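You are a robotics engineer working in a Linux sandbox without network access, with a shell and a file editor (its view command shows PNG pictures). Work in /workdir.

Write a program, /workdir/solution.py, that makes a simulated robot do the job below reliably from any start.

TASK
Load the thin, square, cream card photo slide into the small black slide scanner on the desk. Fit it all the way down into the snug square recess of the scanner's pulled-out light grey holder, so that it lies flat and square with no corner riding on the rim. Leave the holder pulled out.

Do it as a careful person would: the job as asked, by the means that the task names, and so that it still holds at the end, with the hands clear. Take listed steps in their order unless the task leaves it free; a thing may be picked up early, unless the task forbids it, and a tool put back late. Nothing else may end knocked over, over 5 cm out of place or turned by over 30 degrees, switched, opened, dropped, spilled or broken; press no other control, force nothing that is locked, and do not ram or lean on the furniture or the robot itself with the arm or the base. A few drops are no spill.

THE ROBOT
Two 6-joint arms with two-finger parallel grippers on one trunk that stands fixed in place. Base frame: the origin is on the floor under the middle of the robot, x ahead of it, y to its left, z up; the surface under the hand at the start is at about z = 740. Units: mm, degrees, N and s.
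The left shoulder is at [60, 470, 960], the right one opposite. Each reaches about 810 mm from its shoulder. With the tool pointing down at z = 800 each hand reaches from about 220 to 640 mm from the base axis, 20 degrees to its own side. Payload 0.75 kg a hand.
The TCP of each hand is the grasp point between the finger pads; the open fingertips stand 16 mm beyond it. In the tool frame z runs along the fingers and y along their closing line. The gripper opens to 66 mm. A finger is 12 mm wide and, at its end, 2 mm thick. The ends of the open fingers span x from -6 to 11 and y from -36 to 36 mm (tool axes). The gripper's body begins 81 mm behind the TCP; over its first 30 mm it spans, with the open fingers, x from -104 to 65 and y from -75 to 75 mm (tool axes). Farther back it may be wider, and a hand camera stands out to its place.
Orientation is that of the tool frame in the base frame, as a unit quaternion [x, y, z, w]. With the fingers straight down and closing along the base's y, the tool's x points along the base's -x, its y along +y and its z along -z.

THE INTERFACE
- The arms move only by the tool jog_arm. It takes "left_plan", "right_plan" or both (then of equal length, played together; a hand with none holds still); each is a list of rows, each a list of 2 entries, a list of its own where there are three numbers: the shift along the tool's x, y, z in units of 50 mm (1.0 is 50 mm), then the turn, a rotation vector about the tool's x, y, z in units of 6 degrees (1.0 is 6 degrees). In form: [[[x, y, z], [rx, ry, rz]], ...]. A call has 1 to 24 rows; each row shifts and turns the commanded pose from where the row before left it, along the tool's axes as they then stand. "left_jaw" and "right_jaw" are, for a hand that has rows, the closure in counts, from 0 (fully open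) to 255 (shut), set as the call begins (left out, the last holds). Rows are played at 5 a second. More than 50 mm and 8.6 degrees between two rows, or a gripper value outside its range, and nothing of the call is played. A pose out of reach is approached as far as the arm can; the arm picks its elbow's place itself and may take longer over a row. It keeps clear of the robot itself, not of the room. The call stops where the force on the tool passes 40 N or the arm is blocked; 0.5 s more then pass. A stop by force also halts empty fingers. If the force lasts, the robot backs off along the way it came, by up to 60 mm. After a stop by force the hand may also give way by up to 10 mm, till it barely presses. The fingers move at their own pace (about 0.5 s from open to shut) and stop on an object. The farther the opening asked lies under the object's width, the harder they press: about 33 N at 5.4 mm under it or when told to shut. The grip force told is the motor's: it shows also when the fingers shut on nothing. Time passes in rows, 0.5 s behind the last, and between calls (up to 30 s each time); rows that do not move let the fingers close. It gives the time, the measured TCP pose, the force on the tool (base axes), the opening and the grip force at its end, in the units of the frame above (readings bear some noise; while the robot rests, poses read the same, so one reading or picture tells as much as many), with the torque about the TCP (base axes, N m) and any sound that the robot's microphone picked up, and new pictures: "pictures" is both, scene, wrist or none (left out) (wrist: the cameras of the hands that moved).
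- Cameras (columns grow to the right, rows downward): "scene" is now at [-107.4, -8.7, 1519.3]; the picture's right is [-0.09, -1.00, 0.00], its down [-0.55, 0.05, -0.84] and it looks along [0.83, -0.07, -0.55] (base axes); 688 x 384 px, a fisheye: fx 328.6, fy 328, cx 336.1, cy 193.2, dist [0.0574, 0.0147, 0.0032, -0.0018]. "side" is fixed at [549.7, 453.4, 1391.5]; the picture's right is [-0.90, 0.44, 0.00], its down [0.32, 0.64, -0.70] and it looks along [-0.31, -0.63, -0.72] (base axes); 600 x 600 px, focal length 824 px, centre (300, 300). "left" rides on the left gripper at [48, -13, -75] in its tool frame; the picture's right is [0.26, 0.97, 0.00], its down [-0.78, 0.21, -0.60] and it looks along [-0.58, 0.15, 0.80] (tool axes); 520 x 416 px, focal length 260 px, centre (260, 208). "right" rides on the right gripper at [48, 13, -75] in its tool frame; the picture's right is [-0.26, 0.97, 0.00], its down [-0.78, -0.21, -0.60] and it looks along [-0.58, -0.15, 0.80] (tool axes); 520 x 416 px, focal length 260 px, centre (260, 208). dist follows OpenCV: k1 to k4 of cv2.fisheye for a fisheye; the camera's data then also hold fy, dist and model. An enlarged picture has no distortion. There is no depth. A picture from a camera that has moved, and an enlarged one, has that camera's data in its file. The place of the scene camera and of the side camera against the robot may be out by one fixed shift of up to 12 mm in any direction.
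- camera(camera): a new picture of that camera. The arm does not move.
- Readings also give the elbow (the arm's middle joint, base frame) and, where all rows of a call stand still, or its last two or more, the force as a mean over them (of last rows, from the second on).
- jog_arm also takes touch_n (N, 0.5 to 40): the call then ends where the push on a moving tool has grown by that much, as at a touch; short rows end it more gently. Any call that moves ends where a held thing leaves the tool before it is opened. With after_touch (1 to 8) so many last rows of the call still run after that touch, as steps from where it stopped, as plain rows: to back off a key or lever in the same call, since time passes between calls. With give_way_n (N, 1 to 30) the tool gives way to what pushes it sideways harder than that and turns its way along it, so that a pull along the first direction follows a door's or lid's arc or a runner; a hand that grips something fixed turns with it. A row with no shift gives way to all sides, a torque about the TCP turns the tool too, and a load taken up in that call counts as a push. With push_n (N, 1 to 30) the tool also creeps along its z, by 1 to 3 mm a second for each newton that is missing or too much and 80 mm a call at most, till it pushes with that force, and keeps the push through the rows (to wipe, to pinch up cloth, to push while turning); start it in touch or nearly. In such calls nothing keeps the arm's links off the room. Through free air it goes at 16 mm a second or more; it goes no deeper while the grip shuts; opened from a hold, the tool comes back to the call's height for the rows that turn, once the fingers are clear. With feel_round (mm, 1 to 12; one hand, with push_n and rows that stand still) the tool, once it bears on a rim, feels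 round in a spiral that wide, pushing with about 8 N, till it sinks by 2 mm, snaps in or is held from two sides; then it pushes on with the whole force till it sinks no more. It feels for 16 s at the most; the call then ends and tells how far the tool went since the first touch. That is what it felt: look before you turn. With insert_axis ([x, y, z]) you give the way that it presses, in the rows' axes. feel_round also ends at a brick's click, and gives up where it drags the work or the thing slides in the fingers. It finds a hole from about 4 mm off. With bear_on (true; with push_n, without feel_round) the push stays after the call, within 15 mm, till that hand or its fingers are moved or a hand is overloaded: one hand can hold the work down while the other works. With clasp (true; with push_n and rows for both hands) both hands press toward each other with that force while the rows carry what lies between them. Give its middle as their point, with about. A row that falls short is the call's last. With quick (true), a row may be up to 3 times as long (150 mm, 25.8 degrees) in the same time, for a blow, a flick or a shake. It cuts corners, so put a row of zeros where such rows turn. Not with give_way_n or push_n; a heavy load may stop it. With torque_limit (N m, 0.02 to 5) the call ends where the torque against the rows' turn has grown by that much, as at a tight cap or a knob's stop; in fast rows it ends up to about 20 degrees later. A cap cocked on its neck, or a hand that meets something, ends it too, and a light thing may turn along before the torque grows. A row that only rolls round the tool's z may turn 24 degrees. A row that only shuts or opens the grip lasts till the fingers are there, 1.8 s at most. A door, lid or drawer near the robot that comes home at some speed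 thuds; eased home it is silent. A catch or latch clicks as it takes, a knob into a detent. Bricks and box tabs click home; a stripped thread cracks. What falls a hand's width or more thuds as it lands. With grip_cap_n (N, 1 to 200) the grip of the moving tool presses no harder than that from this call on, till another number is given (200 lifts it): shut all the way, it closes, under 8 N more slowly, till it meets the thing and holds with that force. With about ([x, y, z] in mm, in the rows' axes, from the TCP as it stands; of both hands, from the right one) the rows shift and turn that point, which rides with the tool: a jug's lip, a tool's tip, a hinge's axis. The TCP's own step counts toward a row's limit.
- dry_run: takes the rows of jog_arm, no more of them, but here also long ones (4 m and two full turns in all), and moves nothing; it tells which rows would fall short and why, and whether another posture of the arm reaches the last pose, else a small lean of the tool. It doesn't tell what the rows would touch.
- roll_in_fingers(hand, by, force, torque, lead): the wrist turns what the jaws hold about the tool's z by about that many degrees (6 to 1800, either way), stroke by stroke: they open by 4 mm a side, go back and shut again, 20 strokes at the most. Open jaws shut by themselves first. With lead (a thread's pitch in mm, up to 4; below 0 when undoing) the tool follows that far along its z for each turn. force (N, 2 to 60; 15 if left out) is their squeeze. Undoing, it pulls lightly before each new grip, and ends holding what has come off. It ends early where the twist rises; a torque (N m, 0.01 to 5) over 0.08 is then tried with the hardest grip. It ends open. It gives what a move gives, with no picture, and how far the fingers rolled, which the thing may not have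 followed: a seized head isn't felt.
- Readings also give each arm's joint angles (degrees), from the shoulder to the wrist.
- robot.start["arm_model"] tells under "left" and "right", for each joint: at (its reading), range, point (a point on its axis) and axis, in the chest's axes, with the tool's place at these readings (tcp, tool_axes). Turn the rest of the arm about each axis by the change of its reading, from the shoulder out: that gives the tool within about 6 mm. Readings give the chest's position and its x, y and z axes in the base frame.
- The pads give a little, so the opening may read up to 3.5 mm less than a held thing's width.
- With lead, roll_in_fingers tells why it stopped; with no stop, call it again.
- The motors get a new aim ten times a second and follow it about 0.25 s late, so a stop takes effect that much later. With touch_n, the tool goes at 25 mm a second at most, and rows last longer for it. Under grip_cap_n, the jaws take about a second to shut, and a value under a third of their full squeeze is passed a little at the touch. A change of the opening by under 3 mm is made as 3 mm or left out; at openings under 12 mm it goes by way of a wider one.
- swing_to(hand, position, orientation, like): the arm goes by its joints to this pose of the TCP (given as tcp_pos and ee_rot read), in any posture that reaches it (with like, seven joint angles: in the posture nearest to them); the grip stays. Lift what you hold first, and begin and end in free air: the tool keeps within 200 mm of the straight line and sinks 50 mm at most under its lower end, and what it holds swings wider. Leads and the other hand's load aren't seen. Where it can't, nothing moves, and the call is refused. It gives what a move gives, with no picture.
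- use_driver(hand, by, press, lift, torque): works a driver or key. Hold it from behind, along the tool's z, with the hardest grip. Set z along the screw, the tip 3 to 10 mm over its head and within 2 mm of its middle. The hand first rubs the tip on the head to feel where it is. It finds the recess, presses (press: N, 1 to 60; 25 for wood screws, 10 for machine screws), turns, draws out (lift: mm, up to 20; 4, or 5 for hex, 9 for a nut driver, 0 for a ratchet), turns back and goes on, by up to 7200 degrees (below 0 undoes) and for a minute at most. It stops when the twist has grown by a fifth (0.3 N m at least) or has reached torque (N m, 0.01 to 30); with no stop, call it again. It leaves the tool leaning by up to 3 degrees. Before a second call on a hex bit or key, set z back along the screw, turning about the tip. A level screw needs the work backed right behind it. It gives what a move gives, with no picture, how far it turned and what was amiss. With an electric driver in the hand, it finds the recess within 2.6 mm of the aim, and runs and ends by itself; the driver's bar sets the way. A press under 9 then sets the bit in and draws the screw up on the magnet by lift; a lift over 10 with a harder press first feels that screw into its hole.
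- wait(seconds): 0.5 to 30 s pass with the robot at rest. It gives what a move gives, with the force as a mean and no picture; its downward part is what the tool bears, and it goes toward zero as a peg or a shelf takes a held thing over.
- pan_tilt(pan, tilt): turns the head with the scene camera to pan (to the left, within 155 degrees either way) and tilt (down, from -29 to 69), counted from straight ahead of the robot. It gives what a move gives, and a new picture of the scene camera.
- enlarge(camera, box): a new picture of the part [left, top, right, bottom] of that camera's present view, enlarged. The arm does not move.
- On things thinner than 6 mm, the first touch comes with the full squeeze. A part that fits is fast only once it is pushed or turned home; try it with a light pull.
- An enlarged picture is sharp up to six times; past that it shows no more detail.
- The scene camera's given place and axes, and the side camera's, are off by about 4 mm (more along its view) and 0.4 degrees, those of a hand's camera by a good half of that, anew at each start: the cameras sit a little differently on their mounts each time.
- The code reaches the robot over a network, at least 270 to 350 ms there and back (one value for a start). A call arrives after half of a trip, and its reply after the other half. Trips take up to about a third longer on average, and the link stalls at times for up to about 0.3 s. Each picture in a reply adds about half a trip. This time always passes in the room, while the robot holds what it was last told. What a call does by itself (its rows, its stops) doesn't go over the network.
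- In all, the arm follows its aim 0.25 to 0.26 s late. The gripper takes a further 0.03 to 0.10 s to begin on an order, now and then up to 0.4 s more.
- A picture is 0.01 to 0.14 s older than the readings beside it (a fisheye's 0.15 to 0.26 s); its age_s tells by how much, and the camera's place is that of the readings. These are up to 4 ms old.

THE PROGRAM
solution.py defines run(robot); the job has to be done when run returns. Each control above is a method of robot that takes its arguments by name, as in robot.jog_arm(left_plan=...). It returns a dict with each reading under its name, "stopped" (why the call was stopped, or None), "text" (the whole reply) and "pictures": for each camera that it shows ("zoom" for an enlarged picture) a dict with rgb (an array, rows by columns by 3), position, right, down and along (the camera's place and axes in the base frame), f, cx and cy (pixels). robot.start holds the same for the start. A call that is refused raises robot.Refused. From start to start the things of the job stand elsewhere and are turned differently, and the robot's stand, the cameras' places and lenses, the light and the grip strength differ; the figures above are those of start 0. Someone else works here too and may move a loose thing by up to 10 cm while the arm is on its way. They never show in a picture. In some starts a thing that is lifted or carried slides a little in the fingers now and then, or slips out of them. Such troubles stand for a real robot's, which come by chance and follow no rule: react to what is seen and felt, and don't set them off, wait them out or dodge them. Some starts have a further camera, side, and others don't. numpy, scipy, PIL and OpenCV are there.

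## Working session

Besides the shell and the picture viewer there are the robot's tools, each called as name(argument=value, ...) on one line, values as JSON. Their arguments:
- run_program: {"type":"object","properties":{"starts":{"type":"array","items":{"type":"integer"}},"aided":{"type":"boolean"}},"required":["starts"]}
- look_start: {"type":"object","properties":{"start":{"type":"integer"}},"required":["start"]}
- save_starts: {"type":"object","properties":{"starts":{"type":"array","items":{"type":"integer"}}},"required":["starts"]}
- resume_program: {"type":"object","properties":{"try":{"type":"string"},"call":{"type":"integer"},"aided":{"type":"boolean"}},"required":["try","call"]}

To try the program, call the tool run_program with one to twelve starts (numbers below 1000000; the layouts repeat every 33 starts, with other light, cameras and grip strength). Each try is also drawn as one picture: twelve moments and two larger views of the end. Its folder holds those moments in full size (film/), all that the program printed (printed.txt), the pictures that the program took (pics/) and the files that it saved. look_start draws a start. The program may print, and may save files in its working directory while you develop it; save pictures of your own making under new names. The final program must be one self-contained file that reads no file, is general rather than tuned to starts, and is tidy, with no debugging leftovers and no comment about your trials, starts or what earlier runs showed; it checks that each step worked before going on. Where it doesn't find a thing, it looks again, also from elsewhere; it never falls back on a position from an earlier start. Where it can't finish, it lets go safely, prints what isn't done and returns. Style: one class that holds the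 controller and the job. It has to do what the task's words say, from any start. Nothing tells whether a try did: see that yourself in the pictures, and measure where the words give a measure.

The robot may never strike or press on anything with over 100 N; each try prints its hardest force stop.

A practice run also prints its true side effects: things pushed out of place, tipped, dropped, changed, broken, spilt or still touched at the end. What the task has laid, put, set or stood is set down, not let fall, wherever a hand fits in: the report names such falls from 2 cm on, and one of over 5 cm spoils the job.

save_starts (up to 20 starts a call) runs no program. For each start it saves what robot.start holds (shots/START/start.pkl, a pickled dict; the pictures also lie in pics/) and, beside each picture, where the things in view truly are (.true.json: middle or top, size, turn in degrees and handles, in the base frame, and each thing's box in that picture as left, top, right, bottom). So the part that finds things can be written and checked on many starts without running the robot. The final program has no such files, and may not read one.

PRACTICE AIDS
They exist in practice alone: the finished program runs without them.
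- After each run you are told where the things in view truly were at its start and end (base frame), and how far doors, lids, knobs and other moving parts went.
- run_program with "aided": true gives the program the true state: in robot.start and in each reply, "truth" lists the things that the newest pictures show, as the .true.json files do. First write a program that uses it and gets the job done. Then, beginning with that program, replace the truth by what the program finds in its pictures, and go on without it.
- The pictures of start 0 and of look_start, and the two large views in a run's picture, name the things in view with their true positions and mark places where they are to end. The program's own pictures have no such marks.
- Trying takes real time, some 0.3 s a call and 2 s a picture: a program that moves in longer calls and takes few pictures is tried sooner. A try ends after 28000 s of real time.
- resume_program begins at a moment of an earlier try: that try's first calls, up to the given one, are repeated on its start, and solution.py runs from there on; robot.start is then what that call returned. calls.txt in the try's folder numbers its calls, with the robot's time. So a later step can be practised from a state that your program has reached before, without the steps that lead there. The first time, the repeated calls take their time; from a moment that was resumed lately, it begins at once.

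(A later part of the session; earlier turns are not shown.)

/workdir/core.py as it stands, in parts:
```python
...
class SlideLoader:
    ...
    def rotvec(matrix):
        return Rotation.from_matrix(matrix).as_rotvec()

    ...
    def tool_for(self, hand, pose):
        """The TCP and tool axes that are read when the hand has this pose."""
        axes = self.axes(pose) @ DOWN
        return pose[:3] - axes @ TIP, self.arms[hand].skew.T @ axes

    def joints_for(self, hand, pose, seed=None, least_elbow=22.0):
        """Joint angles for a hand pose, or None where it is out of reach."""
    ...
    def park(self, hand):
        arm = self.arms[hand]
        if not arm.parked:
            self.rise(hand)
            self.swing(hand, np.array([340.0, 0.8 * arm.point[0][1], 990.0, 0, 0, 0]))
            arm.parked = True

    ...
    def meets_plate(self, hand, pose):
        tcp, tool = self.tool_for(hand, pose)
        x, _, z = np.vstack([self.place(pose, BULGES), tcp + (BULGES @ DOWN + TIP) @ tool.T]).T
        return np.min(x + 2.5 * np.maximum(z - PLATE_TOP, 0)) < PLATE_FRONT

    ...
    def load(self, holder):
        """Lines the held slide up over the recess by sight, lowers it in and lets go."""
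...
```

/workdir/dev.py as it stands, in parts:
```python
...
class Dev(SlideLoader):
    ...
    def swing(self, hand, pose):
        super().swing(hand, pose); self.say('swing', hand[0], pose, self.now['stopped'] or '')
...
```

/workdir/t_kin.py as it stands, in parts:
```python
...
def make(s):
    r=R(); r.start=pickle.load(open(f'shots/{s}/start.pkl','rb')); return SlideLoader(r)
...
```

```bash
cd /workdir && sed -n 700,1100p core.py; cat dev.py build.sh tr.sh t_kin.py showlog.py
```

```text
            plans = sorted(plan for plan in plans if plan[0] is not None)
            if plans and self.visit_holder(plans[0][2], guess, plans[0][0]):
                return
        raise RuntimeError("the scanner's holder was not found")

    def visit_holder(self, hand, guess, lean):
        pose = self.above(guess, lean + 3, back=150, short=25)
        if not self.reach(hand, pose):
            return False
        self.travel(hand, pose)
        self.calibrate(hand)
        sightings = self.spot(self.wide_view(hand), self.holder, guess, 130)
        holder = self.measure(hand, self.holder, sightings[0][1], 15, 5.0) if sightings else None
        for back in (80, 35):
            lean = None if holder is None else self.plan_loading(hand, holder, 38)
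            if lean is None:
                return False
            self.move(hand, self.above(holder, lean, back, short=35), pace=15.0)
            self.calibrate(hand)
            holder = self.measure(hand, self.holder, holder, 15, 3.0)
        if holder is None:
            return False
        self.loader, self.lean = hand, self.plan_loading(hand, holder, 38) or lean
        self.holder_pose, self.holder_skew, self.holder_in_doubt = holder, self.arms[hand].skew, False
        return True

    def choose_hand(self, slide):
        """The hand that is to take the slide, and its grasp as far as it can be planned yet."""
        plan = self.plan_grasp(self.loader, slide, self.holder_pose, [self.lean], 46)
        if plan:
            return self.loader, plan
        hands = sorted(HANDS, key=lambda hand: np.linalg.norm(slide[:3] - self.arms[hand].point[0]))
        for hand in hands:
            plan = self.plan_grasp(hand, slide, self.holder_pose, LEANS, 33)
            if plan:
                return hand, plan
        return hands[0], None

    def visit_slide(self, guess, hand=None):
        """Looks at a place from above.  Gives the hand, and the slide and the holder as it sees them, or None."""
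        guess = guess * [1, 1, 0, 1, 0, 0] + [0, 0, DESK_Z + SLIDE_THICK, 0, 0, 0]
        chosen, plan = self.choose_hand(guess)
        hand = hand or chosen
        pose = self.vantage(hand, guess, self.wrap(guess[3] + plan[0]) if plan and hand == chosen else None)
        if pose is None:
            return None
        self.travel(hand, pose)
        self.calibrate(hand)
        view = self.wide_view(hand)
        for _, sighting in self.spot(view, self.slide, guess, 150)[:2]:
            self.note_clutter(view, sighting)
            holders = [pose for _, pose in self.spot(view, self.holder, self.holder_pose, 60)
                       if abs(self.wrap(pose[3] - self.holder_pose[3])) < 15]
            slide = self.measure(hand, self.slide, sighting, 15, 5.0)
            if slide is not None:
                if not holders:
                    return hand, slide, self.holder_pose
                flat = np.array([1, 1, 0, 1, 0, 0])
                offset = self.relative(sighting * flat, holders[0] * flat) + [0, 0, TRAY_HEIGHT - SLIDE_THICK, 0, 0, 0]
                offset = self.compose(np.r_[0, 0, 0, 90 * round((sighting[3] - slide[3]) / 90), 0, 0], offset)
                return hand, slide, self.compose(slide, offset)
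        return None

    def find_slide(self):
        """Finds the slide, first where it was last known to be."""
        seen = None if self.hint is None else self.visit_slide(self.hint)
        guesses = self.candidates(self.slide, with_start=self.hint is None)
        while seen is None:
            guess = next(guesses, None)
            if guess is None:
                raise RuntimeError("the slide was not found")
            seen = self.visit_slide(guess)
        return seen

    # ------------------------------------------------------------------ handling

    def close_in(self, hand, slide, turn, lean):
        """Nears the slide on the desk in stages, measuring it at each.  Gives its pose, turned as the hand is."""
        slide = slide + [0, 0, 0, turn, 0, 0]
        high = self.above(slide, lean, 100)
        high[2] = self.hand_pose(hand)[2]
        way = [high] if self.reach(hand, high) > 25 else []
        for back in (95, 45, 16):
            self.move(hand, *way, self.above(slide, lean, back, -SLIDE_THICK), pace=min(25.0, back / 2))
            self.calibrate(hand)
            way, seen = [], self.measure(hand, self.slide, slide, 20 if back > 50 else 12, 3.0 if back > 50 else 1.5)
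            if seen is None:
                raise RuntimeError("the slide is no longer where it was")
            self.hint = slide = seen + [0, 0, 0, 90 * round((slide[3] - seen[3]) / 90), 0, 0]
        if not self.arms[hand].calibrated:
            raise RuntimeError(f"the {hand} fingertips could not be made out")
        return slide

    def pick(self, hand, slide, holder, lean):
        """Sets the fingertips down beside the slide, pinches its edges and lifts it clear."""
        self.touch_down(hand, self.above(slide, lean, lift=-1.0), 6.0)
        self.pinch(hand, slide)
        pose = self.hand_pose(hand) + [0, 0, 8, 0, 0, 0]
        way = [pose]
        if self.clearance(self.footprint(self.slide, slide, 0) + [0, 0, 22], holder, HOLDER_BOXES) < 25:
            side = np.sign(self.relative(holder, slide)[1])
            way.append(pose + np.r_[self.axes(holder) @ [-10, 25 * side, 0], 0, 0, 0])
        self.move(hand, *way, pace=5.0)
        self.check_grip(hand)

    def pinch(self, hand, slide):
        self.arms[hand].held = self.relative(self.hand_pose(hand), slide) * [1, 0, 1, 1, 1, 1]
        self.set_jaw(hand, 0, rest=7)
        if not self.grips_slide(hand):
            raise RuntimeError("the fingers did not close on the slide's edges")

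    def check_grip(self, hand, view=None):
        """Makes sure that the slide is in the fingers and measures how it sits there."""
        arm = self.arms[hand]
        if not self.grips_slide(hand):
            raise RuntimeError("the slide has slipped out of the fingers")
        view = view or self.close_up(hand, self.footprint(self.slide, self.compose(self.hand_pose(hand), arm.held), 10))
        result = self.locate(view, self.slide, self.compose(view.pose, arm.held), 12, 6.0)
        if result is None:
            raise RuntimeError("the slide cannot be made out in the fingers")
        arm.held = self.relative(view.pose, result.pose)
        self.hide(view, self.footprint(self.slide, result.pose, 2.5))

    def holding(self, hand, target):
        """The hand's pose that puts the held slide square on a target pose."""
        held = self.arms[hand].held
        square = self.compose(held, np.array([0, 0, 0, -90.0 * round(held[3] / 90), 0, 0]))
        return self.compose(target, self.relative(square, np.zeros(6)))

    def carry(self, hand, target, holder):
        """Carries the slide low over the desk to a pose, round the scanner if that is in the way."""
        start, end = self.hand_pose(hand), self.holding(hand, target)
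        start[2] = max(start[2], end[2])
        body = np.vstack([self.hand_points(2 * SLIDE_HALF), self.footprint(self.slide, self.arms[hand].held, 0)])
        for detour in (0, 40, -40, 80, -80, 120):
            middle = (start + end) / 2 - np.r_[self.axes(holder)[:, 0] * detour, 0, 0, 0]
            middle[2] = start[2]
            path = np.vstack([np.linspace(start, middle, 8), np.linspace(middle, end, 8)])[1:]
            room = [self.clearance(self.place(pose, body), holder, [SCANNER_BOX]) for pose in path]
            if min(room) > min(15, room[0] - 1, room[-1] - 1) and self.reach(hand, *path[3::3]):
                return self.move(hand, start, middle, end, pace=16.0)
        raise RuntimeError("there is no clear way for the slide")

    def set_down(self, hand, spot, holder):
        """Lays the held slide on a spot of the desk."""
        self.carry(hand, spot + [0, 0, 20, 0, 0, 0], holder)
        self.check_grip(hand)
        self.touch_down(hand, self.holding(hand, spot + [0, 0, 2, 0, 0, 0]), 20.0)
        self.let_go(hand, OPEN)

    def let_go(self, hand, opening):
        arm = self.arms[hand]
        self.hint = self.compose(self.hand_pose(hand), arm.held)
        self.set_jaw(hand, opening)
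        arm.held = None
        self.move(hand, self.hand_pose(hand) + [0, 0, 22, 0, 0, 0], pace=5.0)
        if opening < OPEN:
            self.set_jaw(hand, OPEN)

    def drag(self, hand, slide, lean, shift):
        """Rests the fingertips on the slide's mount and slides it by a shift (a change of pose)."""
        self.set_jaw(hand, DRAG_OPENING)
        self.touch_down(hand, self.above(slide, lean, lift=1.5), 6.0)
        self.move(hand, self.hand_pose(hand) + shift - [0, 0, 4, 0, 0, 0], pace=4.0, leeway=20.0)
        self.hint = slide + shift
        self.move(hand, self.hand_pose(hand) + [0, 0, 22, 0, 0, 0], pace=5.0)
        self.set_jaw(hand, OPEN)

    def over_recess(self, height, short=0.0):
        """The pose of a slide whose lower face is at a height over the middle of the holder, or short of that."""
        return self.compose(self.holder_pose, np.array([-short, 0, height + SLIDE_THICK, 0, 0, 0]))

    def sight_recess(self, hand, slack):
        """Measures the slide in the fingers and the holder below it in one view.  Gives the one in the other's frame."""
        slide = self.compose(self.hand_pose(hand), self.arms[hand].held)
        view = self.close_up(hand, np.vstack([self.footprint(self.slide, slide, 6),
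                                              self.footprint(self.holder, self.holder_pose, 6)]))
        self.check_grip(hand, view)
        result = self.locate(view, self.holder, self.holder_pose, slack, 0.7, least_seen=0.12)
        if result is None:
            self.holder_in_doubt = True
            raise RuntimeError("the holder is not where it was")
        self.holder_pose = self.level(view, result.pose)
        return self.relative(self.holder_pose, self.compose(view.pose, self.arms[hand].held))

    def load(self, holder):
        """Lines the held slide up over the recess by sight, lowers it in and lets go."""
        hand = self.loader
        self.arms[hand].skew = self.holder_skew
        self.carry(hand, self.over_recess(TAB_Z + 7, short=45), holder)
        self.sight_recess(hand, 20)
        self.move(hand, self.holding(hand, self.over_recess(TAB_Z + 4)), pace=8.0)
        self.sight_recess(hand, 6)
        for attempt in range(8):
            self.move(hand, self.holding(hand, self.over_recess(FLOOR_Z + 1.0)), pace=3.0)
            off = self.sight_recess(hand, 4)
            limit = np.array([2.2, 2.0, RIM_Z + SLIDE_THICK - 1.2, 2.0]) + 0.15 * attempt
            if np.all(np.abs([*off[:3], self.wrap(off[3], 90)]) < limit):
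                return self.let_go(hand, 2 * SLIDE_HALF + 3.5)
            self.move(hand, self.holding(hand, self.over_recess(RIM_Z + 3)), pace=4.0)
        raise RuntimeError("the slide could not be lined up with the recess")

    def inspect(self):
        """The slide's pose in the holder's frame if the loading hand sees it on the holder, else None."""
        hand = self.loader
        self.arms[hand].skew = self.holder_skew
        pose = self.above(self.holder_pose, self.lean, 40, short=30)
        if np.linalg.norm(self.hand_pose(hand)[:3] - pose[:3]) > 60:
            self.travel(hand, self.above(self.holder_pose, self.lean + 3, back=150, short=25))
        self.move(hand, pose, pace=15.0)
        view = self.close_up(hand, self.footprint(self.holder, self.holder_pose, 25))
        slide = None
        for height, short, slack, tilt in ((FLOOR_Z, 0, 12, 3.0), (RIM_Z, 10, 35, 8.0), (TAB_Z, 50, 35, 8.0)):
            slide = slide or self.locate(view, self.slide, self.over_recess(height, short), slack, tilt)
        if slide is None:
            return None
        self.hide(view, self.footprint(self.slide, slide.pose, 1.5))
        holder = self.locate(view, self.holder, self.holder_pose, 12, 0.7, least_seen=0.25)
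        if holder is None:
            self.holder_in_doubt = True
            raise RuntimeError("the holder is not where it was")
        self.holder_pose = self.level(view, holder.pose)
        seat = self.relative(holder.pose, slide.pose)
        return self.compose(seat, np.array([0, 0, 0, -90.0 * round(seat[3] / 90), 0, 0]))

    def is_seated(self, seat):
        corners = np.abs(self.footprint(self.slide, seat, 0)[:, :2])
        return (np.all(corners < RECESS + [0.0, 1.0]) and seat[2] < FLOOR_Z + SLIDE_THICK + 1.8
                and np.all(np.abs(seat[3:]) < [4.0, 3.5, 2.5]))

    def reseat(self, seat):
        raise RuntimeError(f"not seated {seat}")

    # ------------------------------------------------------------------ the job

    def step(self):
        """Takes the job one step on from what is seen now; tells whether it is done."""
        if self.holder_in_doubt:
            self.find_holder()
        if self.hint is not None and self.clearance(self.hint[:3], self.holder_pose, HOLDER_BOXES) < 28:
            seat = self.inspect()
            if seat is not None:
                return self.is_seated(seat) or self.reseat(seat)
        hand, slide, holder = self.find_slide()
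        self.hint = slide
        plan = self.plan_grasp(hand, slide, holder, [self.lean], 38) if hand == self.loader else None
        if plan:
            self.pick(hand, self.close_in(hand, slide, *plan), holder, self.lean)
            self.load(holder)
            return False
        plan = self.plan_grasp(hand, slide, holder, LEANS, 28)
        if plan is None:
            raise RuntimeError("no grasp")
        spot = self.plan_staging(hand, slide, holder, plan[1])
        slide = self.close_in(hand, slide, *plan)
        self.pick(hand, slide, holder, plan[1])
        self.set_down(hand, np.r_[spot[:2], slide[2], spot[3:]], holder)
        return False

    def recover(self, trouble):
        """Gets both hands empty, open and clear of the desk after a step went wrong."""
        print("Starting over:", trouble)
        for hand in HANDS:
            arm = self.arms[hand]
            if arm.held is not None:
                self.hint = self.compose(self.hand_pose(hand), arm.held)
                if self.grips_slide(hand):
                    raise trouble
                arm.held = None
            if not arm.parked:
                self.rise(hand)
                self.set_jaw(hand, OPEN)

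    def work(self):
        for _ in range(8):
            try:
                if self.step():
                    break
            except (RuntimeError, self.robot.Refused) as trouble:
                self.recover(trouble)
        for hand in HANDS:
            self.park(hand)


def run(robot):
    SlideLoader(robot).work()


import pickle, traceback
np.set_printoptions(precision=1, suppress=True, linewidth=200)
class Dev(SlideLoader):
    log = []; lines = []
    def say(self, *a):
        self.lines.append(f"{self.now['clock']:6.1f} " + ' '.join(str(x) for x in a))
    def truth(self):
        for t in self.now.get('truth', []):
            if t['name'] == 'beach slide': return (t['centre'], t['yaw'], t['tilt'], t['foot_top_z'])
    def keep(self, v, tag):
        import inspect
        v.entry = dict(kind='view', tag=tag + ' ' + '<'.join(f.function for f in inspect.stack()[2:5] if f.function not in ('measure',)), fits=[], calls=[],
                       view=SimpleNamespace(**{k: (x.copy() if hasattr(x, 'copy') else x) for k, x in vars(v).items() if k != 'channels'}), truth=self.now.get('truth'))
        v.entry['view'].hidden = v.hidden; v.index = len(self.log)
        self.log.append(v.entry); return v
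    def close_up(self, hand, points): return self.keep(super().close_up(hand, points), hand[0])
    def wide_view(self, hand): return self.keep(super().wide_view(hand), hand[0] + ' wide')
    def locate(self, view, thing, guess, slack, tilt, **k):
        hidden = view.hidden.copy(); cam = (view.position.copy(), view.axes.copy())
        r = super().locate(view, thing, guess, slack, tilt, **k)
        if hasattr(view, 'entry'):
            view.entry['calls'].append(dict(name=thing.name, guess=guess.copy(), slack=slack, tilt=tilt, k=k, hidden=np.packbits(hidden), cam=cam, pose=None if r is None else r.pose.copy()))
            if r: view.entry['fits'].append((r.edges, r.good))
        self.say(f" [{getattr(view,'index','')}] locate", thing.name, None if r is None else f"{r.pose} d{r.pose-guess} seen {r.seen:.2f} sup {r.by_channel[0]:.2f} {r.by_channel[1]:.2f} hand {self.relative(r.pose, view.pose)}")
        return r
    def spot(self, view, thing, middle, radius):
        r = super().spot(view, thing, middle, radius)
        self.say(f" [{getattr(view,'index','')}] spot", thing.name, view.hand, [f"{s:.2f} {p[:4]}" for s, p in r]); return r
    def level(self, view, pose):
        r = super().level(view, pose); self.lines[-1] += f' skew {np.degrees(self.rotvec(self.arms[view.hand].skew))[:2]}'; return r
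    def calibrate(self, hand):
        was = self.arms[hand].calibrated; super().calibrate(hand)
        if not was: self.say('calibrate', hand, self.arms[hand].calibrated, self.arms[hand].mount)
    def move(self, hand, *poses, **k):
        super().move(hand, *poses, **k)
        self.say('move', hand[0], poses[-1], 'err', self.hand_pose(hand) - poses[-1], 'elbow %.0f' % self.now[hand + '_joint angles'][3])
    def play(self, hand, targets, rest=2, **o):
        try: super().play(hand, targets, rest, **o)
        finally:
            extra = [l for l in self.now['text'].split('\n') if not l.startswith(('left_', 'right_', 'chest', 'head', 'clock')) and 'allow a turn' not in l]
            if extra: self.say('TEXT', len(targets), extra, [k for k in self.now if not k.startswith(('left_', 'right_', 'chest', 'head', 'clock'))])
    def swing(self, hand, pose):
        super().swing(hand, pose); self.say('swing', hand[0], pose, self.now['stopped'] or '')
    def touch_down(self, hand, pose, deepest):
        super().touch_down(hand, pose, deepest); self.say('touch', self.hand_pose(hand) - pose, self.now.get(hand + '_mean force'))
    def set_jaw(self, hand, opening, **k):
        super().set_jaw(hand, opening, **k); self.say('jaw', opening, self.now[hand + '_grip_width'], self.now[hand + '_gripper_force'], self.truth())
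    def plan_grasp(self, hand, *a):
        r = super().plan_grasp(hand, *a); self.say('plan_grasp', hand, len(a[2]), a[3:], r); return r
    def sight_recess(self, hand, slack):
        r = super().sight_recess(hand, slack); self.say('OFF', r, 'F', self.now.get(hand + '_mean force'), self.truth()); return r
    def inspect(self, *a):
        r = super().inspect(*a); self.say('SEAT', r, self.truth()); return r
    def recover(self, trouble):
        self.say('TROUBLE', trouble, self.truth()); super().recover(trouble)
EXPERIMENT

def run(robot):
    d = Dev(robot)
    try: d.work()
    except Exception: d.say(traceback.format_exc()); print(traceback.format_exc()[-300:])
    pickle.dump(d.log, open('log.pkl', 'wb')); open('trace.txt', 'w').write('\n'.join(d.lines) + '\n')
#!/bin/bash
cd /workdir
python3 - "$1" <<'P'
import sys
e=open(sys.argv[1]).read() if sys.argv[1] else ''
open('solution.py','w').write(open('core.py').read()+open('dev.py').read().replace('EXPERIMENT\n',e))
P
#!/bin/bash
# tr.sh run pattern
grep -E "$2" runs/$1/trace.txt | sed -E 's/ +/ /g; s/\[ /[/g; s/\.0([],)])/\1/g; s/ d\[[^]]*\]//' | cut -c1-${3:-170}
import pickle,numpy as np,sys
from core import *
np.set_printoptions(precision=1,suppress=True,linewidth=200)
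class R: pass
def make(s):
    r=R(); r.start=pickle.load(open(f'shots/{s}/start.pkl','rb')); return SlideLoader(r)
if __name__=='__main__':
    L=make(27); print(L.arms['left'].limits.T)
    for p in ([287,112,749,1,-12,0],[260,205,776,24,-12,0],[234.3,298.4,776.2,47.2,-11.9,0.9],[265.6,329.3,764.6,47.5,-11.7,0.5],[265.6,329.3,764.6,47.5,-20,0.5],[265.6,329.3,764.6,47.5,-5,0.5]):
        print(p,L.joints_for('left',np.array(p,float)))
import pickle,sys,numpy as np,cv2
from PIL import Image,ImageDraw
L=[e for e in pickle.load(open(sys.argv[1]+'/log.pkl','rb')) if e['kind']=='view']
idx=[int(a) for a in sys.argv[2].split(',')] if len(sys.argv)>2 and sys.argv[2]!='all' else range(len(L))
cols=int(sys.argv[3]) if len(sys.argv)>3 else 3; sc=float(sys.argv[4]) if len(sys.argv)>4 else 1
w,h=int(520*sc),int(416*sc)
W=Image.new('RGB',(w*cols,h*((len(idx)+cols-1)//cols)))
for k,i in enumerate(idx):
    e=L[i]; v=e['view']; im=v.rgb.copy()
    cs,_=cv2.findContours(v.hidden,cv2.RETR_LIST,cv2.CHAIN_APPROX_SIMPLE); cv2.drawContours(im,cs,-1,(0,0,255),1)
    for u,good in e.get('fits',[]):
        for p,g in zip(u,good): cv2.circle(im,(int(round(p[0])),int(round(p[1]))),1,(0,255,0) if g else (255,0,0),-1)
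    im=Image.fromarray(im).resize((w,h),Image.LANCZOS); ImageDraw.Draw(im).text((3,3),f"{i} {e['tag']}",fill=(255,255,0))
    W.paste(im,((k%cols)*w,(k//cols)*h))
W.save('pics/a.png'); print(len(L),[e['tag'] for e in L])
```

```bash
cd /workdir && ls runs | tail -30; ls runs/021_start17; ls runs/019_start5 2>/dev/null; cat runs/019_start5/printed.txt | head -20
```

```text
007_start13
007_start16
007_start20
007_start35
008_start0
009_start0
010_start0
011_start0
012_start0
013_start0
014_start0
014_start12
014_start13
015_start0
015_start12
015_start13
016_start12
017_start13
018_start13
018_start2
019_start14
019_start17
019_start25
019_start27
019_start29
019_start31
019_start5
019_start9
020_start27
021_start17
calls.txt
film
film.png
log.pkl
pics
printed.txt
solution.py
trace.txt
calls.txt
film
film.png
log.pkl
pics
printed.txt
solution.py
trace.txt
Starting over: the slide is no longer where it was
Starting over: no grasp
Starting over: not seated [-10.5  -1.5  12.6  -2.6  -0.7  -1. ]
Starting over: no grasp
Starting over: no grasp
Starting over: no grasp
Starting over: no grasp
Starting over: no grasp
```

View /workdir/start0/pics/000_side.png

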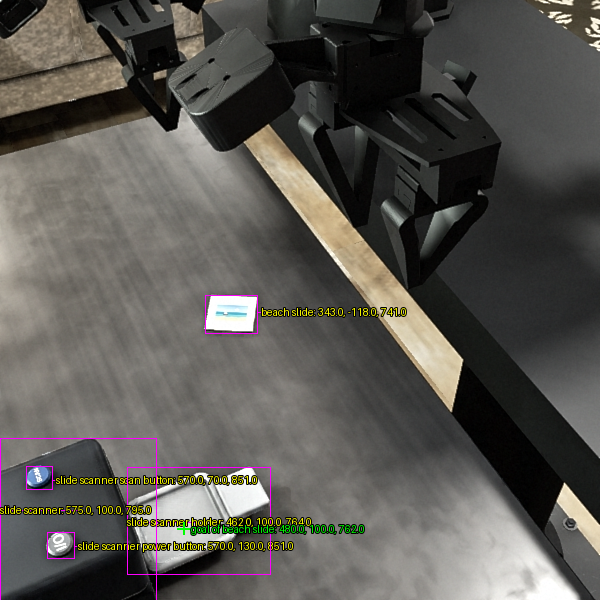

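```bash
cd /workdir && python3 showlog.py runs/019_start5 all 6 0.45 && ./tr.sh 019_start5 'TROUBLE|plan_grasp|spot' 200 | head -40
```

```text
28 ['l calibrate<calibrate<visit_holder', 'l wide visit_holder<find_holder<step', 'l visit_holder<find_holder', 'l visit_holder<find_holder', 'l visit_holder<find_holder', 'l wide visit_slide<find_slide<step', 'l visit_slide<find_slide', 'l close_in<step', 'l close_in<step', 'l wide visit_slide<find_slide<step', 'l wide visit_slide<find_slide<step', 'l visit_slide<find_slide', 'l inspect<inspect<step', 'l inspect<inspect<step', 'l wide visit_slide<find_slide<step', 'l visit_slide<find_slide', 'l inspect<inspect<step', 'l wide visit_slide<find_slide<step', 'l visit_slide<find_slide', 'l inspect<inspect<step', 'l wide visit_slide<find_slide<step', 'l visit_slide<find_slide', 'l inspect<inspect<step', 'l wide visit_slide<find_slide<step', 'l visit_slide<find_slide', 'l inspect<inspect<step', 'l wide visit_slide<find_slide<step', 'l visit_slide<find_slide']
 0.0 [] spot holder None ['0.89 [497.6 53.2 764.6 -0.4]', '0.65 [814.5 -288.7 765.6 -88.8]', '0.52 [822.2 -253.9 765.5 73.1]']
 0.0 [] spot holder right []
 0.0 [] spot holder left ['0.46 [563.1 155.1 769.1 162.4]', '0.44 [598.5 146.3 763.8 9.7]', '0.40 [627.8 151.8 766.3 13.5]']
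 0.0 [] spot holder None []
 6.2 [1] spot holder left ['0.71 [473.9 49.1 757.8 4. ]']
 13.0 [] spot slide None ['0.64 [429.8 -2.6 742. 84. ]', '0.53 [700.1 258.6 740.2 -150.1]']
 13.0 [] spot slide right ['0.91 [417.4 2.3 750.1 79.9]']
 13.0 [] spot slide left ['0.81 [408.4 -8.9 742.2 87.2]']
 13.0 [] spot slide None ['0.49 [401.8 -6.3 742.4 83. ]']
 13.0 plan_grasp left 1 (46,) (180, 12)
 21.8 [5] spot slide left ['0.89 [409.6 -4. 746.2 87. ]']
 21.8 [5] spot holder left ['0.50 [473. 56.7 764.8 4.3]']
 21.8 plan_grasp left 1 (38,) (180, 12)
 28.2 TROUBLE the slide is no longer where it was ([422, 93, 741], -98, 0, [740, 743])
 34.5 plan_grasp left 1 (46,) (0, 12)
 35.8 [9] spot slide left []
 40.6 [] spot slide None ['0.77 [433.5 95.5 743.5 -97.8]']
 40.6 [] spot slide None ['0.48 [431. 94.9 744. 81.7]']
 40.6 [] spot slide None ['0.76 [429. 94.9 746.7 82.2]']
 40.6 plan_grasp left 1 (46,) None
 40.6 plan_grasp left 8 (33,) None
 40.6 plan_grasp right 8 (33,) None
 45.6 [10] spot slide left ['0.81 [420.5 92.4 744.4 86.8]', '0.29 [444.5 37.4 727.9 94.7]']
 45.6 [10] spot holder left ['0.60 [483.1 53.5 764.7 6.3]']
 45.6 plan_grasp left 1 (38,) None
 45.6 plan_grasp left 8 (28,) None
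 45.6 TROUBLE no grasp ([422, 93, 741], -98, 0, [740, 743])
 53.5 TROUBLE not seated [-10.5 -1.5 12.6 -2.6 -0.7 -1. ] ([422, 93, 741], -98, 0, [740, 743])
 63.4 plan_grasp left 1 (46,) None
 63.4 plan_grasp left 8 (33,) None
 63.4 plan_grasp right 8 (33,) None
 69.8 [14] spot slide left ['0.82 [418.8 96.9 743.7 86.7]']
 69.8 [14] spot holder left ['0.62 [482.4 58. 761.6 5.5]', '0.34 [518.8 59.5 757.5 0.8]', '0.32 [452. 39.9 757.3 -166.3]']
 69.8 plan_grasp left 1 (38,) None
 69.8 plan_grasp left 8 (28,) None
 69.8 TROUBLE no grasp ([422, 93, 741], -98, 0, [740, 743])
 77.6 plan_grasp left 1 (46,) None
 77.6 plan_grasp left 8 (33,) None
 77.6 plan_grasp right 8 (33,) None
 84.0 [17] spot slide left ['0.82 [418.7 97. 743.5 87. ]']
```

```bash
cd /workdir && python3 showlog.py runs/019_start5 5,9,10,11,12,13 3 0.9 >/dev/null
```

```text
(no output)
```

View /workdir/pics/a.png

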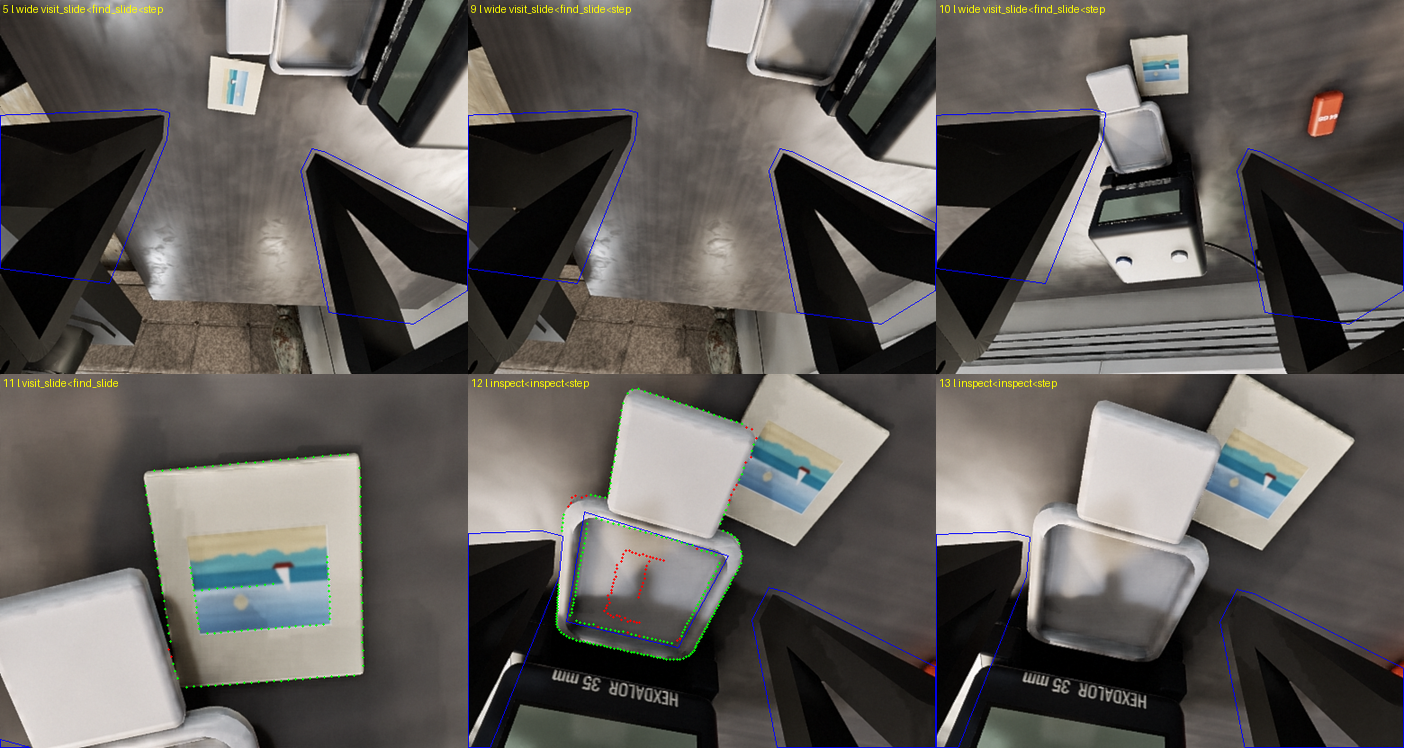

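```bash
cd /workdir && cat exp_dry.py; cat an_dry.py | head -40; ./tr.sh 021_start17 'TEXT|move|swing' 330 | tail -12; python3 - <<'P'
from t_kin import *
L=make(17); a=L.arms['left']; print(a.point, a.axis, a.limits.T)
for p in ([232,305,776,49,-12,0],[234,311,794,49,-12,0],[263,342,774,49,-12,0]):
    print(L.joints_for('left',np.array(p,float)))
P
```

```text
    def dry(self, hand, poses):
        at, axes = self.arms[hand].command
        rows = []
        for pose in poses:
            tcp, tool = self.tool_for(hand, pose)
            rows.append([((tcp - at) @ axes / 50).tolist(), (np.degrees(self.rotvec(axes.T @ tool)) / 6).tolist()])
            at, axes = tcp, tool
        return self.robot.dry_run(**{hand + "_plan": rows})
    def work(self):
        hand = "left"
        self.park("right"); self.swing(hand, np.array([260., 50, 900, 0, 0, 0]))
        rng = np.random.default_rng(1); data = []
        for k in range(110):
            lean, yaw, z = rng.uniform(-25, 25), rng.uniform(-130, 100), rng.choice([740, 740, 765, 790, 820, 850])
            y = rng.choice([0, 100, 250, 330])
            lo, hi = 150., 310.
            for _ in range(6):
                x = (lo + hi) / 2
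                r = self.dry(hand, [np.array([310, y, 900, yaw, -lean, 0.]), np.array([310, y, z, yaw, -lean, 0.]), np.array([x, y, z, yaw, -lean, 0.])])
                if 'every row is in reach' in r: hi = x
                else: lo = x; why = r['text']
            data.append((lean, yaw, z, y, (lo + hi) / 2, "robot's body" in why and 'row 1' not in why and 'row 2' not in why and lo > 150))
        pickle.dump(data, open('dry.pkl', 'wb'))
import pickle,numpy as np
from scipy.spatial.transform import Rotation as R
from scipy.optimize import differential_evolution
np.set_printoptions(precision=1,suppress=True,linewidth=200)
D=[d for d in pickle.load(open('runs/017_start13/dry.pkl','rb')) if d[5]]
print(len(D))
A=R.from_euler('ZYX',[[d[1],-d[0],0] for d in D],degrees=True).as_matrix()
X=np.array([d[4] for d in D]); Z=np.array([d[2] for d in D])
def pts(p):
    bx,by,bz0,bz1,wx,wy,wz0,wz1,cx,cy,cz,X0,Z0=p
    P=[np.linspace([-bx,s*by,bz0],[-bx,s*by,bz1],8) for s in(-1,1)]+[np.linspace([t*wx,s*wy,wz0],[t*wx,s*wy,wz1],6) for s in(-1,1) for t in(-1,1)]
    P+=[np.linspace([t*4.6,s*36,0],[t*22,s*68,80],8) for s in(-1,1) for t in(-1,1)]+[np.linspace([cx,s*cy,cz],[cx,s*cy,cz+30],4) for s in(-1,1)]
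    return np.vstack(P),X0,Z0
def pred(p):
    P,X0,Z0=pts(p); W=np.einsum('nij,kj->nki',A,P)
    need=X0-W[...,0]-np.maximum(0,W[...,2]+Z[:,None]-Z0)*2.5
    return need.max(1)
r=differential_evolution(lambda p:np.mean(np.abs(pred(p)-X)**1.5),[(30,80),(0,50),(60,110),(100,200),(0,40),(50,90),(70,110),(100,150),(40,120),(0,50),(80,150),(150,200),(800,900)],seed=0,maxiter=200,tol=1e-3)
print(r.x,r.fun); e=pred(r.x)-X; print(e.std())
for d,v in sorted(zip(D,e),key=lambda t:-abs(t[1]))[:14]: print(np.array(d[:5]),round(v,1))
 13.6 move l [233.8 311.4 794. 49. -12. -0. ] err [-0.6 -1.1 1.5 -0.3 -0.2 -0.1] elbow 145
 21.2 swing l [249.5 43.1 900. 27.9 -8. 0. ] 
 24.6 move l [236.6 48.4 833. 30.7 -12. 0. ] err [2.1 -0.2 -0.1 0. 0.1 -0.2] elbow 91
 27.1 move l [244.6 53.3 784.5 31.1 -12. 0. ] err [0.3 -0.3 -0.3 -0.1 -0. 0.3] elbow 93
 29.8 move l [250. 55.7 756. 31.3 -12. -0. ] err [0.4 0.4 -2.2 -0. -0. 0.2] elbow 93
 32.7 move l [253.2 56.9 737.7 31.5 -12. 0. ] err [-0.9 -0.5 4.2 -0. 0.2 -0.2] elbow 94
 36.8 move l [252.3 57.2 749.9 31.6 -11.9 0.2] err [-0.9 1.3 -2.4 0.1 -0. 0.5] elbow 94
 41.8 TEXT 18 ["left hand out of reach, approached as far as the arm can: row 17 (row 17: the arm would meet the robot's body; short by 13.0 mm and 1.0 degrees)"] ['stopped', 'text', 'left hand out of reach, approached as far as the arm can', "left joints allow a turn about the tool's z of", 'truth', 'pictures']
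 return self.move(hand, start, middle, end, pace=16)
 File "solution.py", line 1022, in move
 super().move(hand, *poses, **k)
 File "solution.py", line 235, in move
[[  59.9  470.   912.1]
 [  59.9  470.   960.1]
 [  42.1  474.  1265.4]
 [ 231.4  431.2 1216.9]
 [ 326.   409.8 1192.6]
 [ 325.1  410.1 1087.9]] [[ 0.   0.  -1. ]
 [ 0.2  1.   0. ]
 [ 0.2  1.   0. ]
 [-0.9  0.2  0.2]
 [ 0.2  1.   0. ]
 [ 0.  -0.   1. ]] [[-175. -104.    2. -175. -105. -175.]
 [ 175.   70.  178.  175.  126.  175.]]
[ 53.5   7.4 143.4 -21.4  33.6 120.8]
[ 52.3   3.1 143.6 -19.6  37.3 117.3]
[ 42.1   7.1 144.8 -24.   30.5 112.1]
```

```bash
cd /workdir && cat > exp.py <<'E'
    def dry(self, hand, poses):
        at, axes = self.arms[hand].command
        rows = []
        for pose in poses:
            tcp, tool = self.tool_for(hand, pose)
            rows.append([((tcp - at) @ axes / 50).tolist(), (np.degrees(self.rotvec(axes.T @ tool)) / 6).tolist()])
            at, axes = tcp, tool
        return self.robot.dry_run(**{hand + "_plan": rows})
    def work(self):
        hand = "left"
        self.park("right"); self.swing(hand, np.array([350., 300, 900, 0, 0, 0]))
        rng = np.random.default_rng(2); data = []
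        for k in range(110):
            lean, yaw, z = rng.uniform(-22, 25), rng.uniform(-70, 100), rng.choice([740, 740, 765, 790, 820, 850, 900])
            y = rng.uniform(230, 500)
            lo, hi = 160., 350.; why = ''
            for _ in range(6):
                x = (lo + hi) / 2
                r = self.dry(hand, [np.array([380, y, 900, yaw, -lean, 0.]), np.array([380, y, z, yaw, -lean, 0.]), np.array([x, y, z, yaw, -lean, 0.])])
                if 'every row is in reach' in r: hi = x
                else: lo = x; why = r['text']
            data.append((lean, yaw, z, y, (lo + hi) / 2, why))
        pickle.dump(data, open('dry.pkl', 'wb'))
E
./build.sh exp.py
```

```text
(no output)
```

run_program(starts=[17], aided=true)

```text
start 17: the program ran to its end; ended at 243 s after 662 calls; force stops 0; side effects: none; picture: runs/022_start17/film.png
truly, at the start (base frame, mm): beach slide middle [256.0, 57.0, 741.0], turned 118.0 degrees; slide scanner holder well top [269.0, 339.0, 762.0], turned -45.0 degrees; slide scanner power button middle [311.0, 424.0, 851.0], slid to -0.0 (shut 0.0, open 3.0); slide scanner scan button middle [354.0, 382.0, 851.0], slid to -0.0 (shut 0.0, open 3.0); slide scanner middle [336.0, 407.0, 795.0], turned -45.0 degrees; slide scanner holder middle [256.0, 327.0, 764.0], slid to 85.0 (shut 0.0, open 85.0); slide scanner cord middle [367.0, 567.0, 784.0]; slide scanner plug middle [368.0, 651.0, 753.0], turned -45.0 degrees
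truly, at the end (base frame, mm): beach slide middle [256.0, 57.0, 741.0], turned 118.0 degrees; slide scanner holder well top [269.0, 339.0, 762.0], turned -45.0 degrees; slide scanner scan button middle [354.0, 382.0, 851.0], slid to -0.0 (shut 0.0, open 3.0); slide scanner power button middle [311.0, 424.0, 851.0], slid to -0.0 (shut 0.0, open 3.0); slide scanner middle [336.0, 407.0, 795.0], turned -45.0 degrees; slide scanner holder middle [256.0, 327.0, 764.0], slid to 85.0 (shut 0.0, open 85.0); slide scanner cord middle [367.0, 567.0, 784.0]; slide scanner plug middle [368.0, 651.0, 753.0], turned -45.0 degrees
truly, parts that move: slide scanner power button slides from 0 (shut) to 3 (open) mm: -0 at the start, -0 to -0 on the way, -0 at the end; slide scanner scan button slides from 0 (shut) to 3 (open) mm: -0 at the start, -0 to -0 on the way, -0 at the end; slide scanner holder slides from 0 (shut) to 85 (open) mm: 85 at the start, 85 to 85 on the way, 85 at the end
```

```bash
cd /workdir && cat > an_dry2.py <<'P'
from t_kin import *
import re
L=make(17)
D=pickle.load(open('runs/022_start17/dry.pkl','rb'))
rows=[]
for lean,yaw,z,y,x,why in D:
    pose=np.array([x,y,z,yaw,-lean,0.])
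    m=re.search(r'\(row (\d): ([^;]*);',why)
    # model's limit
    xs=np.arange(350,150,-2.); lim=next((v for v in xs if L.meets_plate('left',np.r_[v,pose[1:]])),150)
    a=L.joints_for('left',pose)
    rows.append((x-lim,pose,a,m.groups() if m else why[:80]))
for d,pose,a,m in sorted(rows,key=lambda r:-r[0])[:60]: print(f'{d:5.0f}',np.round(pose[:5]).astype(int),None if a is None else np.round(a).astype(int),m if isinstance(m,str) else (m[0],m[1][:40]))
P
python3 an_dry2.py
```

```text
   92 [242 450 820  62 -23] [ 32 -12 157 -35  42 122] ('3', "the arm would meet the robot's body")
   89 [239 476 790 -21  -7] [ -5  -9 160   8  24 -33] ('3', "the arm would meet the robot's body")
   89 [239 468 820  55 -21] [ 24 -16 160 -35  38 108] ('3', "the arm would meet the robot's body")
   86 [236 471 790  48  -7] [  6  -9 159 -14  26  66] ('3', "the arm would meet the robot's body")
   83 [233 442 790  88   8] [ -2  -6 157  16  31  72] ('3', "the arm would meet the robot's body")
   79 [349 344 740 -24 -24] [ 23  18 146  -4  -8   3] ('2', "the arm can't take that pose from this p")
   79 [349 428 740 -11 -24] [  7  16 151  -9 -11   5] ('2', "the arm can't take that pose from this p")
   77 [227 491 850  33 -24] [ 14 -38 166 -28  39  67] ('3', "the arm would meet the robot's body")
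   74 [224 382 820 -60 -23] [  8 -21 165  41  28 -88] ('3', "the arm would meet the robot's body")
   72 [256 493 790  -5 -17] [-11 -10 164  26  11 -41] ('3', "the arm would meet the robot's body")
   71 [221 471 820 -68  10] [ 11 -13 154 -11  45 -48] ('3', "the arm would meet the robot's body")
   71 [221 259 790  53   7] [ 46   6 140  13  34  88] ('3', "the arm would meet the robot's body")
   71 [221 408 820  12 -21] [ 41 -24 166 -35  30  83] ('3', "the arm would meet the robot's body")
   71 [221 362 790  38  -4] [ 37  -4 153  -8  30  81] ('3', "the arm would meet the robot's body")
   68 [218 423 820  80  20] [ -9 -11 156  27  46  50] ('3', "the arm would meet the robot's body")
   65 [215 396 820  82   1] [ 23 -16 156   2  40 103] ('3', "the arm would meet the robot's body")
   65 [215 362 790  49  20] [ 14   3 150  28  41  39] ('3', "the arm would meet the robot's body")
   65 [215 468 850  46  -8] [  9 -30 158  -9  47  61] ('3', "the arm would meet the robot's body")
   62 [212 276 820 -59  11] [ 53   6 132  -1  54  -5] ('3', "the arm would meet the robot's body")
   60 [218 393 765 -39  14] [ 29   9 146  -4  38  -7] ('3', "the arm would meet the robot's body")
   59 [209 477 850  54   4] [ -8 -24 154   3  53  44] ('3', "the arm would meet the robot's body")
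   59 [245 447 790  42 -18] [ 25  -8 161 -42  25 105] ('3', "the arm would meet the robot's body")
   56 [206 257 820 -33  -3] [ 56  -1 140  -2  39  24] ('3', "the arm would meet the robot's body")
   56 [206 472 820  49  20] [-17  -5 150  13  54  23] ('3', "the arm would meet the robot's body")
   56 [206 289 820  40   5] [ 45  -4 144   8  41  79] ('3', "the arm would meet the robot's body")
   53 [203 417 850  10 -21] [ 44 -40 166 -25  44  70] ('3', "the arm would meet the robot's body")
   53 [203 340 820  23 -17] [ 60 -12 155 -27  38 104] ('3', "the arm would meet the robot's body")
   53 [203 394 850  45  -4] [ 31 -25 154  -4  49  79] ('3', "the arm would meet the robot's body")
   53 [233 306 790  35 -16] [ 57   4 145 -28  35 115] ('3', "the arm would meet the robot's body")
   52 [212 429 765 -15   8] [ 15   4 154   0  31   0] ('3', "the arm would meet the robot's body")
   50 [200 308 790  23  13] [ 37   4 145  18  39  45] ('3', "the arm would meet the robot's body")
   50 [206 255 765 -19  10] [ 51  15 133   8  40  25] ('3', "the arm would meet the robot's body")
   47 [233 397 765  67  13] [  8   5 154  27  27  50] ('3', "the arm would meet the robot's body")
   44 [194 385 850  89  -2] [ 33 -25 154  -2  51 124] ('3', "the arm would meet the robot's body")
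   44 [194 453 790 -20  21] [ 12   4 149  -4  49  -5] ('3', "the arm would meet the robot's body")
   44 [194 343 820   8 -17] [ 60 -17 159 -28  35  91] ('3', "the arm would meet the robot's body")
   41 [191 494 900 -61 -15] [ -34  -40  154   16   69 -101] ('3', "the arm would meet the robot's body")
   41 [191 440 820 -15  21] [ 14  -4 148  -1  57  -1] ('3', "the arm would meet the robot's body")
   39 [209 289 790  -8 -14] [ 60  -1 151 -27  24  76] ('3', "the arm would meet the robot's body")
   38 [188 463 850  18   3] [  1 -29 157   1  54  18] ('3', "the arm would meet the robot's body")
   38 [188 490 850  16  -7] [ -8 -39 163  -1  49   9] ('3', "the arm would meet the robot's body")
   38 [188 464 900  44   1] [  1 -40 152   0  68  44] ('3', "the arm would meet the robot's body")
   35 [185 397 850  13   1] [ 28 -27 156   1  52  41] ('3', "the arm would meet the robot's body")
   35 [185 465 900  54  18] [-17 -28 147  11  75  33] ('3', "the arm would meet the robot's body")
   32 [182 411 820   4  15] [ 17 -10 152   7  52  16] ('3', "the arm would meet the robot's body")
   32 [182 469 900 -52  17] [ 18 -28 148 -10  75 -30] ('3', "the arm would meet the robot's body")
   32 [182 423 900  84 -12] [ 37 -35 150 -11  71 125] ('3', "the arm would meet the robot's body")
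   32 [182 350 765   3  17] [ 32   9 148  16  38  21] ('3', "the arm would meet the robot's body")
   29 [179 414 900  38   2] [ 21 -38 151   2  68  57] ('3', "the arm would meet the robot's body")
   29 [215 244 790 -11 -17] [ 66   4 145 -36  25  87] ('3', "the arm would meet the robot's body")
   20 [170 389 850 -55 -11] [ 30 -40 163   6  47 -30] ('3', "the arm would meet the robot's body")
   19 [283 356 740 -29 -20] [ 26  13 156  -5  -9   3] ('3', 'joint 6 at its end (1 is at the shoulder')
   17 [167 363 850  18  15] [ 28 -17 151  13  57  39] ('3', "the arm would meet the robot's body")
   17 [167 466 900  10 -11] [  8 -58 159  -3  69  18] ('3', "the arm would meet the robot's body")
   14 [164 348 850 -28 -24] [ 70 -42 168 -26  39  61] ('3', "the arm would meet the robot's body")
   11 [161 281 850  54  -6] [ 66 -11 143  -7  51 125] 
   11 [161 323 900 -38   4] [ 54 -24 143   1  65  15] 
   11 [161 316 900  82  -2] [ 57 -26 144  -1  64 140] 
   11 [161 283 850  60  -6] [ 65 -11 143  -6  51 130] 
   11 [161 257 850 -67  17] [ 65   4 128  -1  65  -1] 
```

```bash
cd /workdir && cat > an_dry3.py <<'P'
from t_kin import *
L=make(13)
D=[d for d in pickle.load(open('runs/017_start13/dry.pkl','rb'))]
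for Y in (0,100,250,330):
    out=[]
    for lean,yaw,z,y,x,ok in sorted(D,key=lambda d:d[2]):
        if y!=Y: continue
        pose=np.array([x,y,z,yaw,-lean,0.])
        xs=np.arange(350,148,-2.); lim=next((v for v in xs if L.meets_plate('left',np.r_[v,pose[1:]])),150)
        out.append(f"{z}:{x:.0f}({x-lim:+.0f}){'' if ok else '?'}")
    print(Y,' '.join(out))
P
python3 an_dry3.py; python3 - <<'P'
import pickle
for s in (13,17,0):
    d=pickle.load(open(f'/workdir/shots/{s}/start.pkl','rb')); print(s,d['chest position'],d['arm_model']['left']['point'][0])
P
```

```text
0 740:249(-5) 740:249(-5) 740:221(-3) 740:309(+85)? 740:221(-9) 740:241(+1) 740:244(+4) 740:254(-4) 740:269(-1) 765:229(+59) 765:244(+34) 765:216(+6) 765:244(+42) 790:211(+55) 790:241(+59) 790:236(+44) 790:226(+76) 820:206(+56) 820:189(+39) 820:309(+159)? 850:151(+1)? 850:151(+1)? 850:151(+1)? 850:151(+1)? 850:151(+1)? 850:151(+1)? 850:309(+159)? 850:151(+1)? 850:151(+1)?
100 740:234(-2) 740:261(-3) 740:246(-6) 740:246(-2) 740:261(-5) 740:249(-1) 740:214(-0) 740:249(-5) 765:236(+40) 765:234(+22) 765:216(+58) 790:229(+79) 790:224(+74) 790:206(+56) 790:206(+56) 790:201(+51) 790:234(+84) 790:234(+84) 820:206(+56) 820:191(+41) 820:216(+66) 820:216(+66) 820:209(+59) 820:211(+61) 820:216(+66) 850:151(+1)? 850:151(+1)? 850:151(+1)? 850:151(+1)? 850:151(+1)?
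250 740:264(-0) 740:231(-5) 740:259(-3) 740:244(-6) 740:256(-4) 740:261(-7) 740:256(-6) 765:239(+47) 765:236(+8) 765:234(+6) 765:251(+1) 765:191(+41) 790:234(+52) 790:236(+40) 790:219(+69) 790:224(+74) 820:216(+66) 820:216(+66) 820:216(+66) 820:204(+54) 850:151(+1)? 850:151(+1)? 850:151(+1)? 850:151(+1)? 850:151(+1)? 850:151(+1)?
330 740:241(-3) 740:211(-5) 740:251(-5) 740:261(-3) 740:259(-3) 740:266(-4) 740:266(-2) 740:249(-3) 740:271(-5) 765:241(+43) 765:196(+46) 765:221(-9) 765:246(+12) 790:231(+81) 820:196(+46) 820:191(+41) 820:211(+61) 820:204(+54) 820:216(+66) 850:151(+1)? 850:151(+1)? 850:151(+1)? 850:151(+1)? 850:151(+1)? 850:156(+6)
13 [0.1, 0.1, 960.1] [60.0, 470.0, -48.1]
17 [-0.1, -0.0, 960.1] [60.0, 470.0, -48.0]
0 [0.1, 0.1, 960.0] [60.0, 470.0, -48.0]
```

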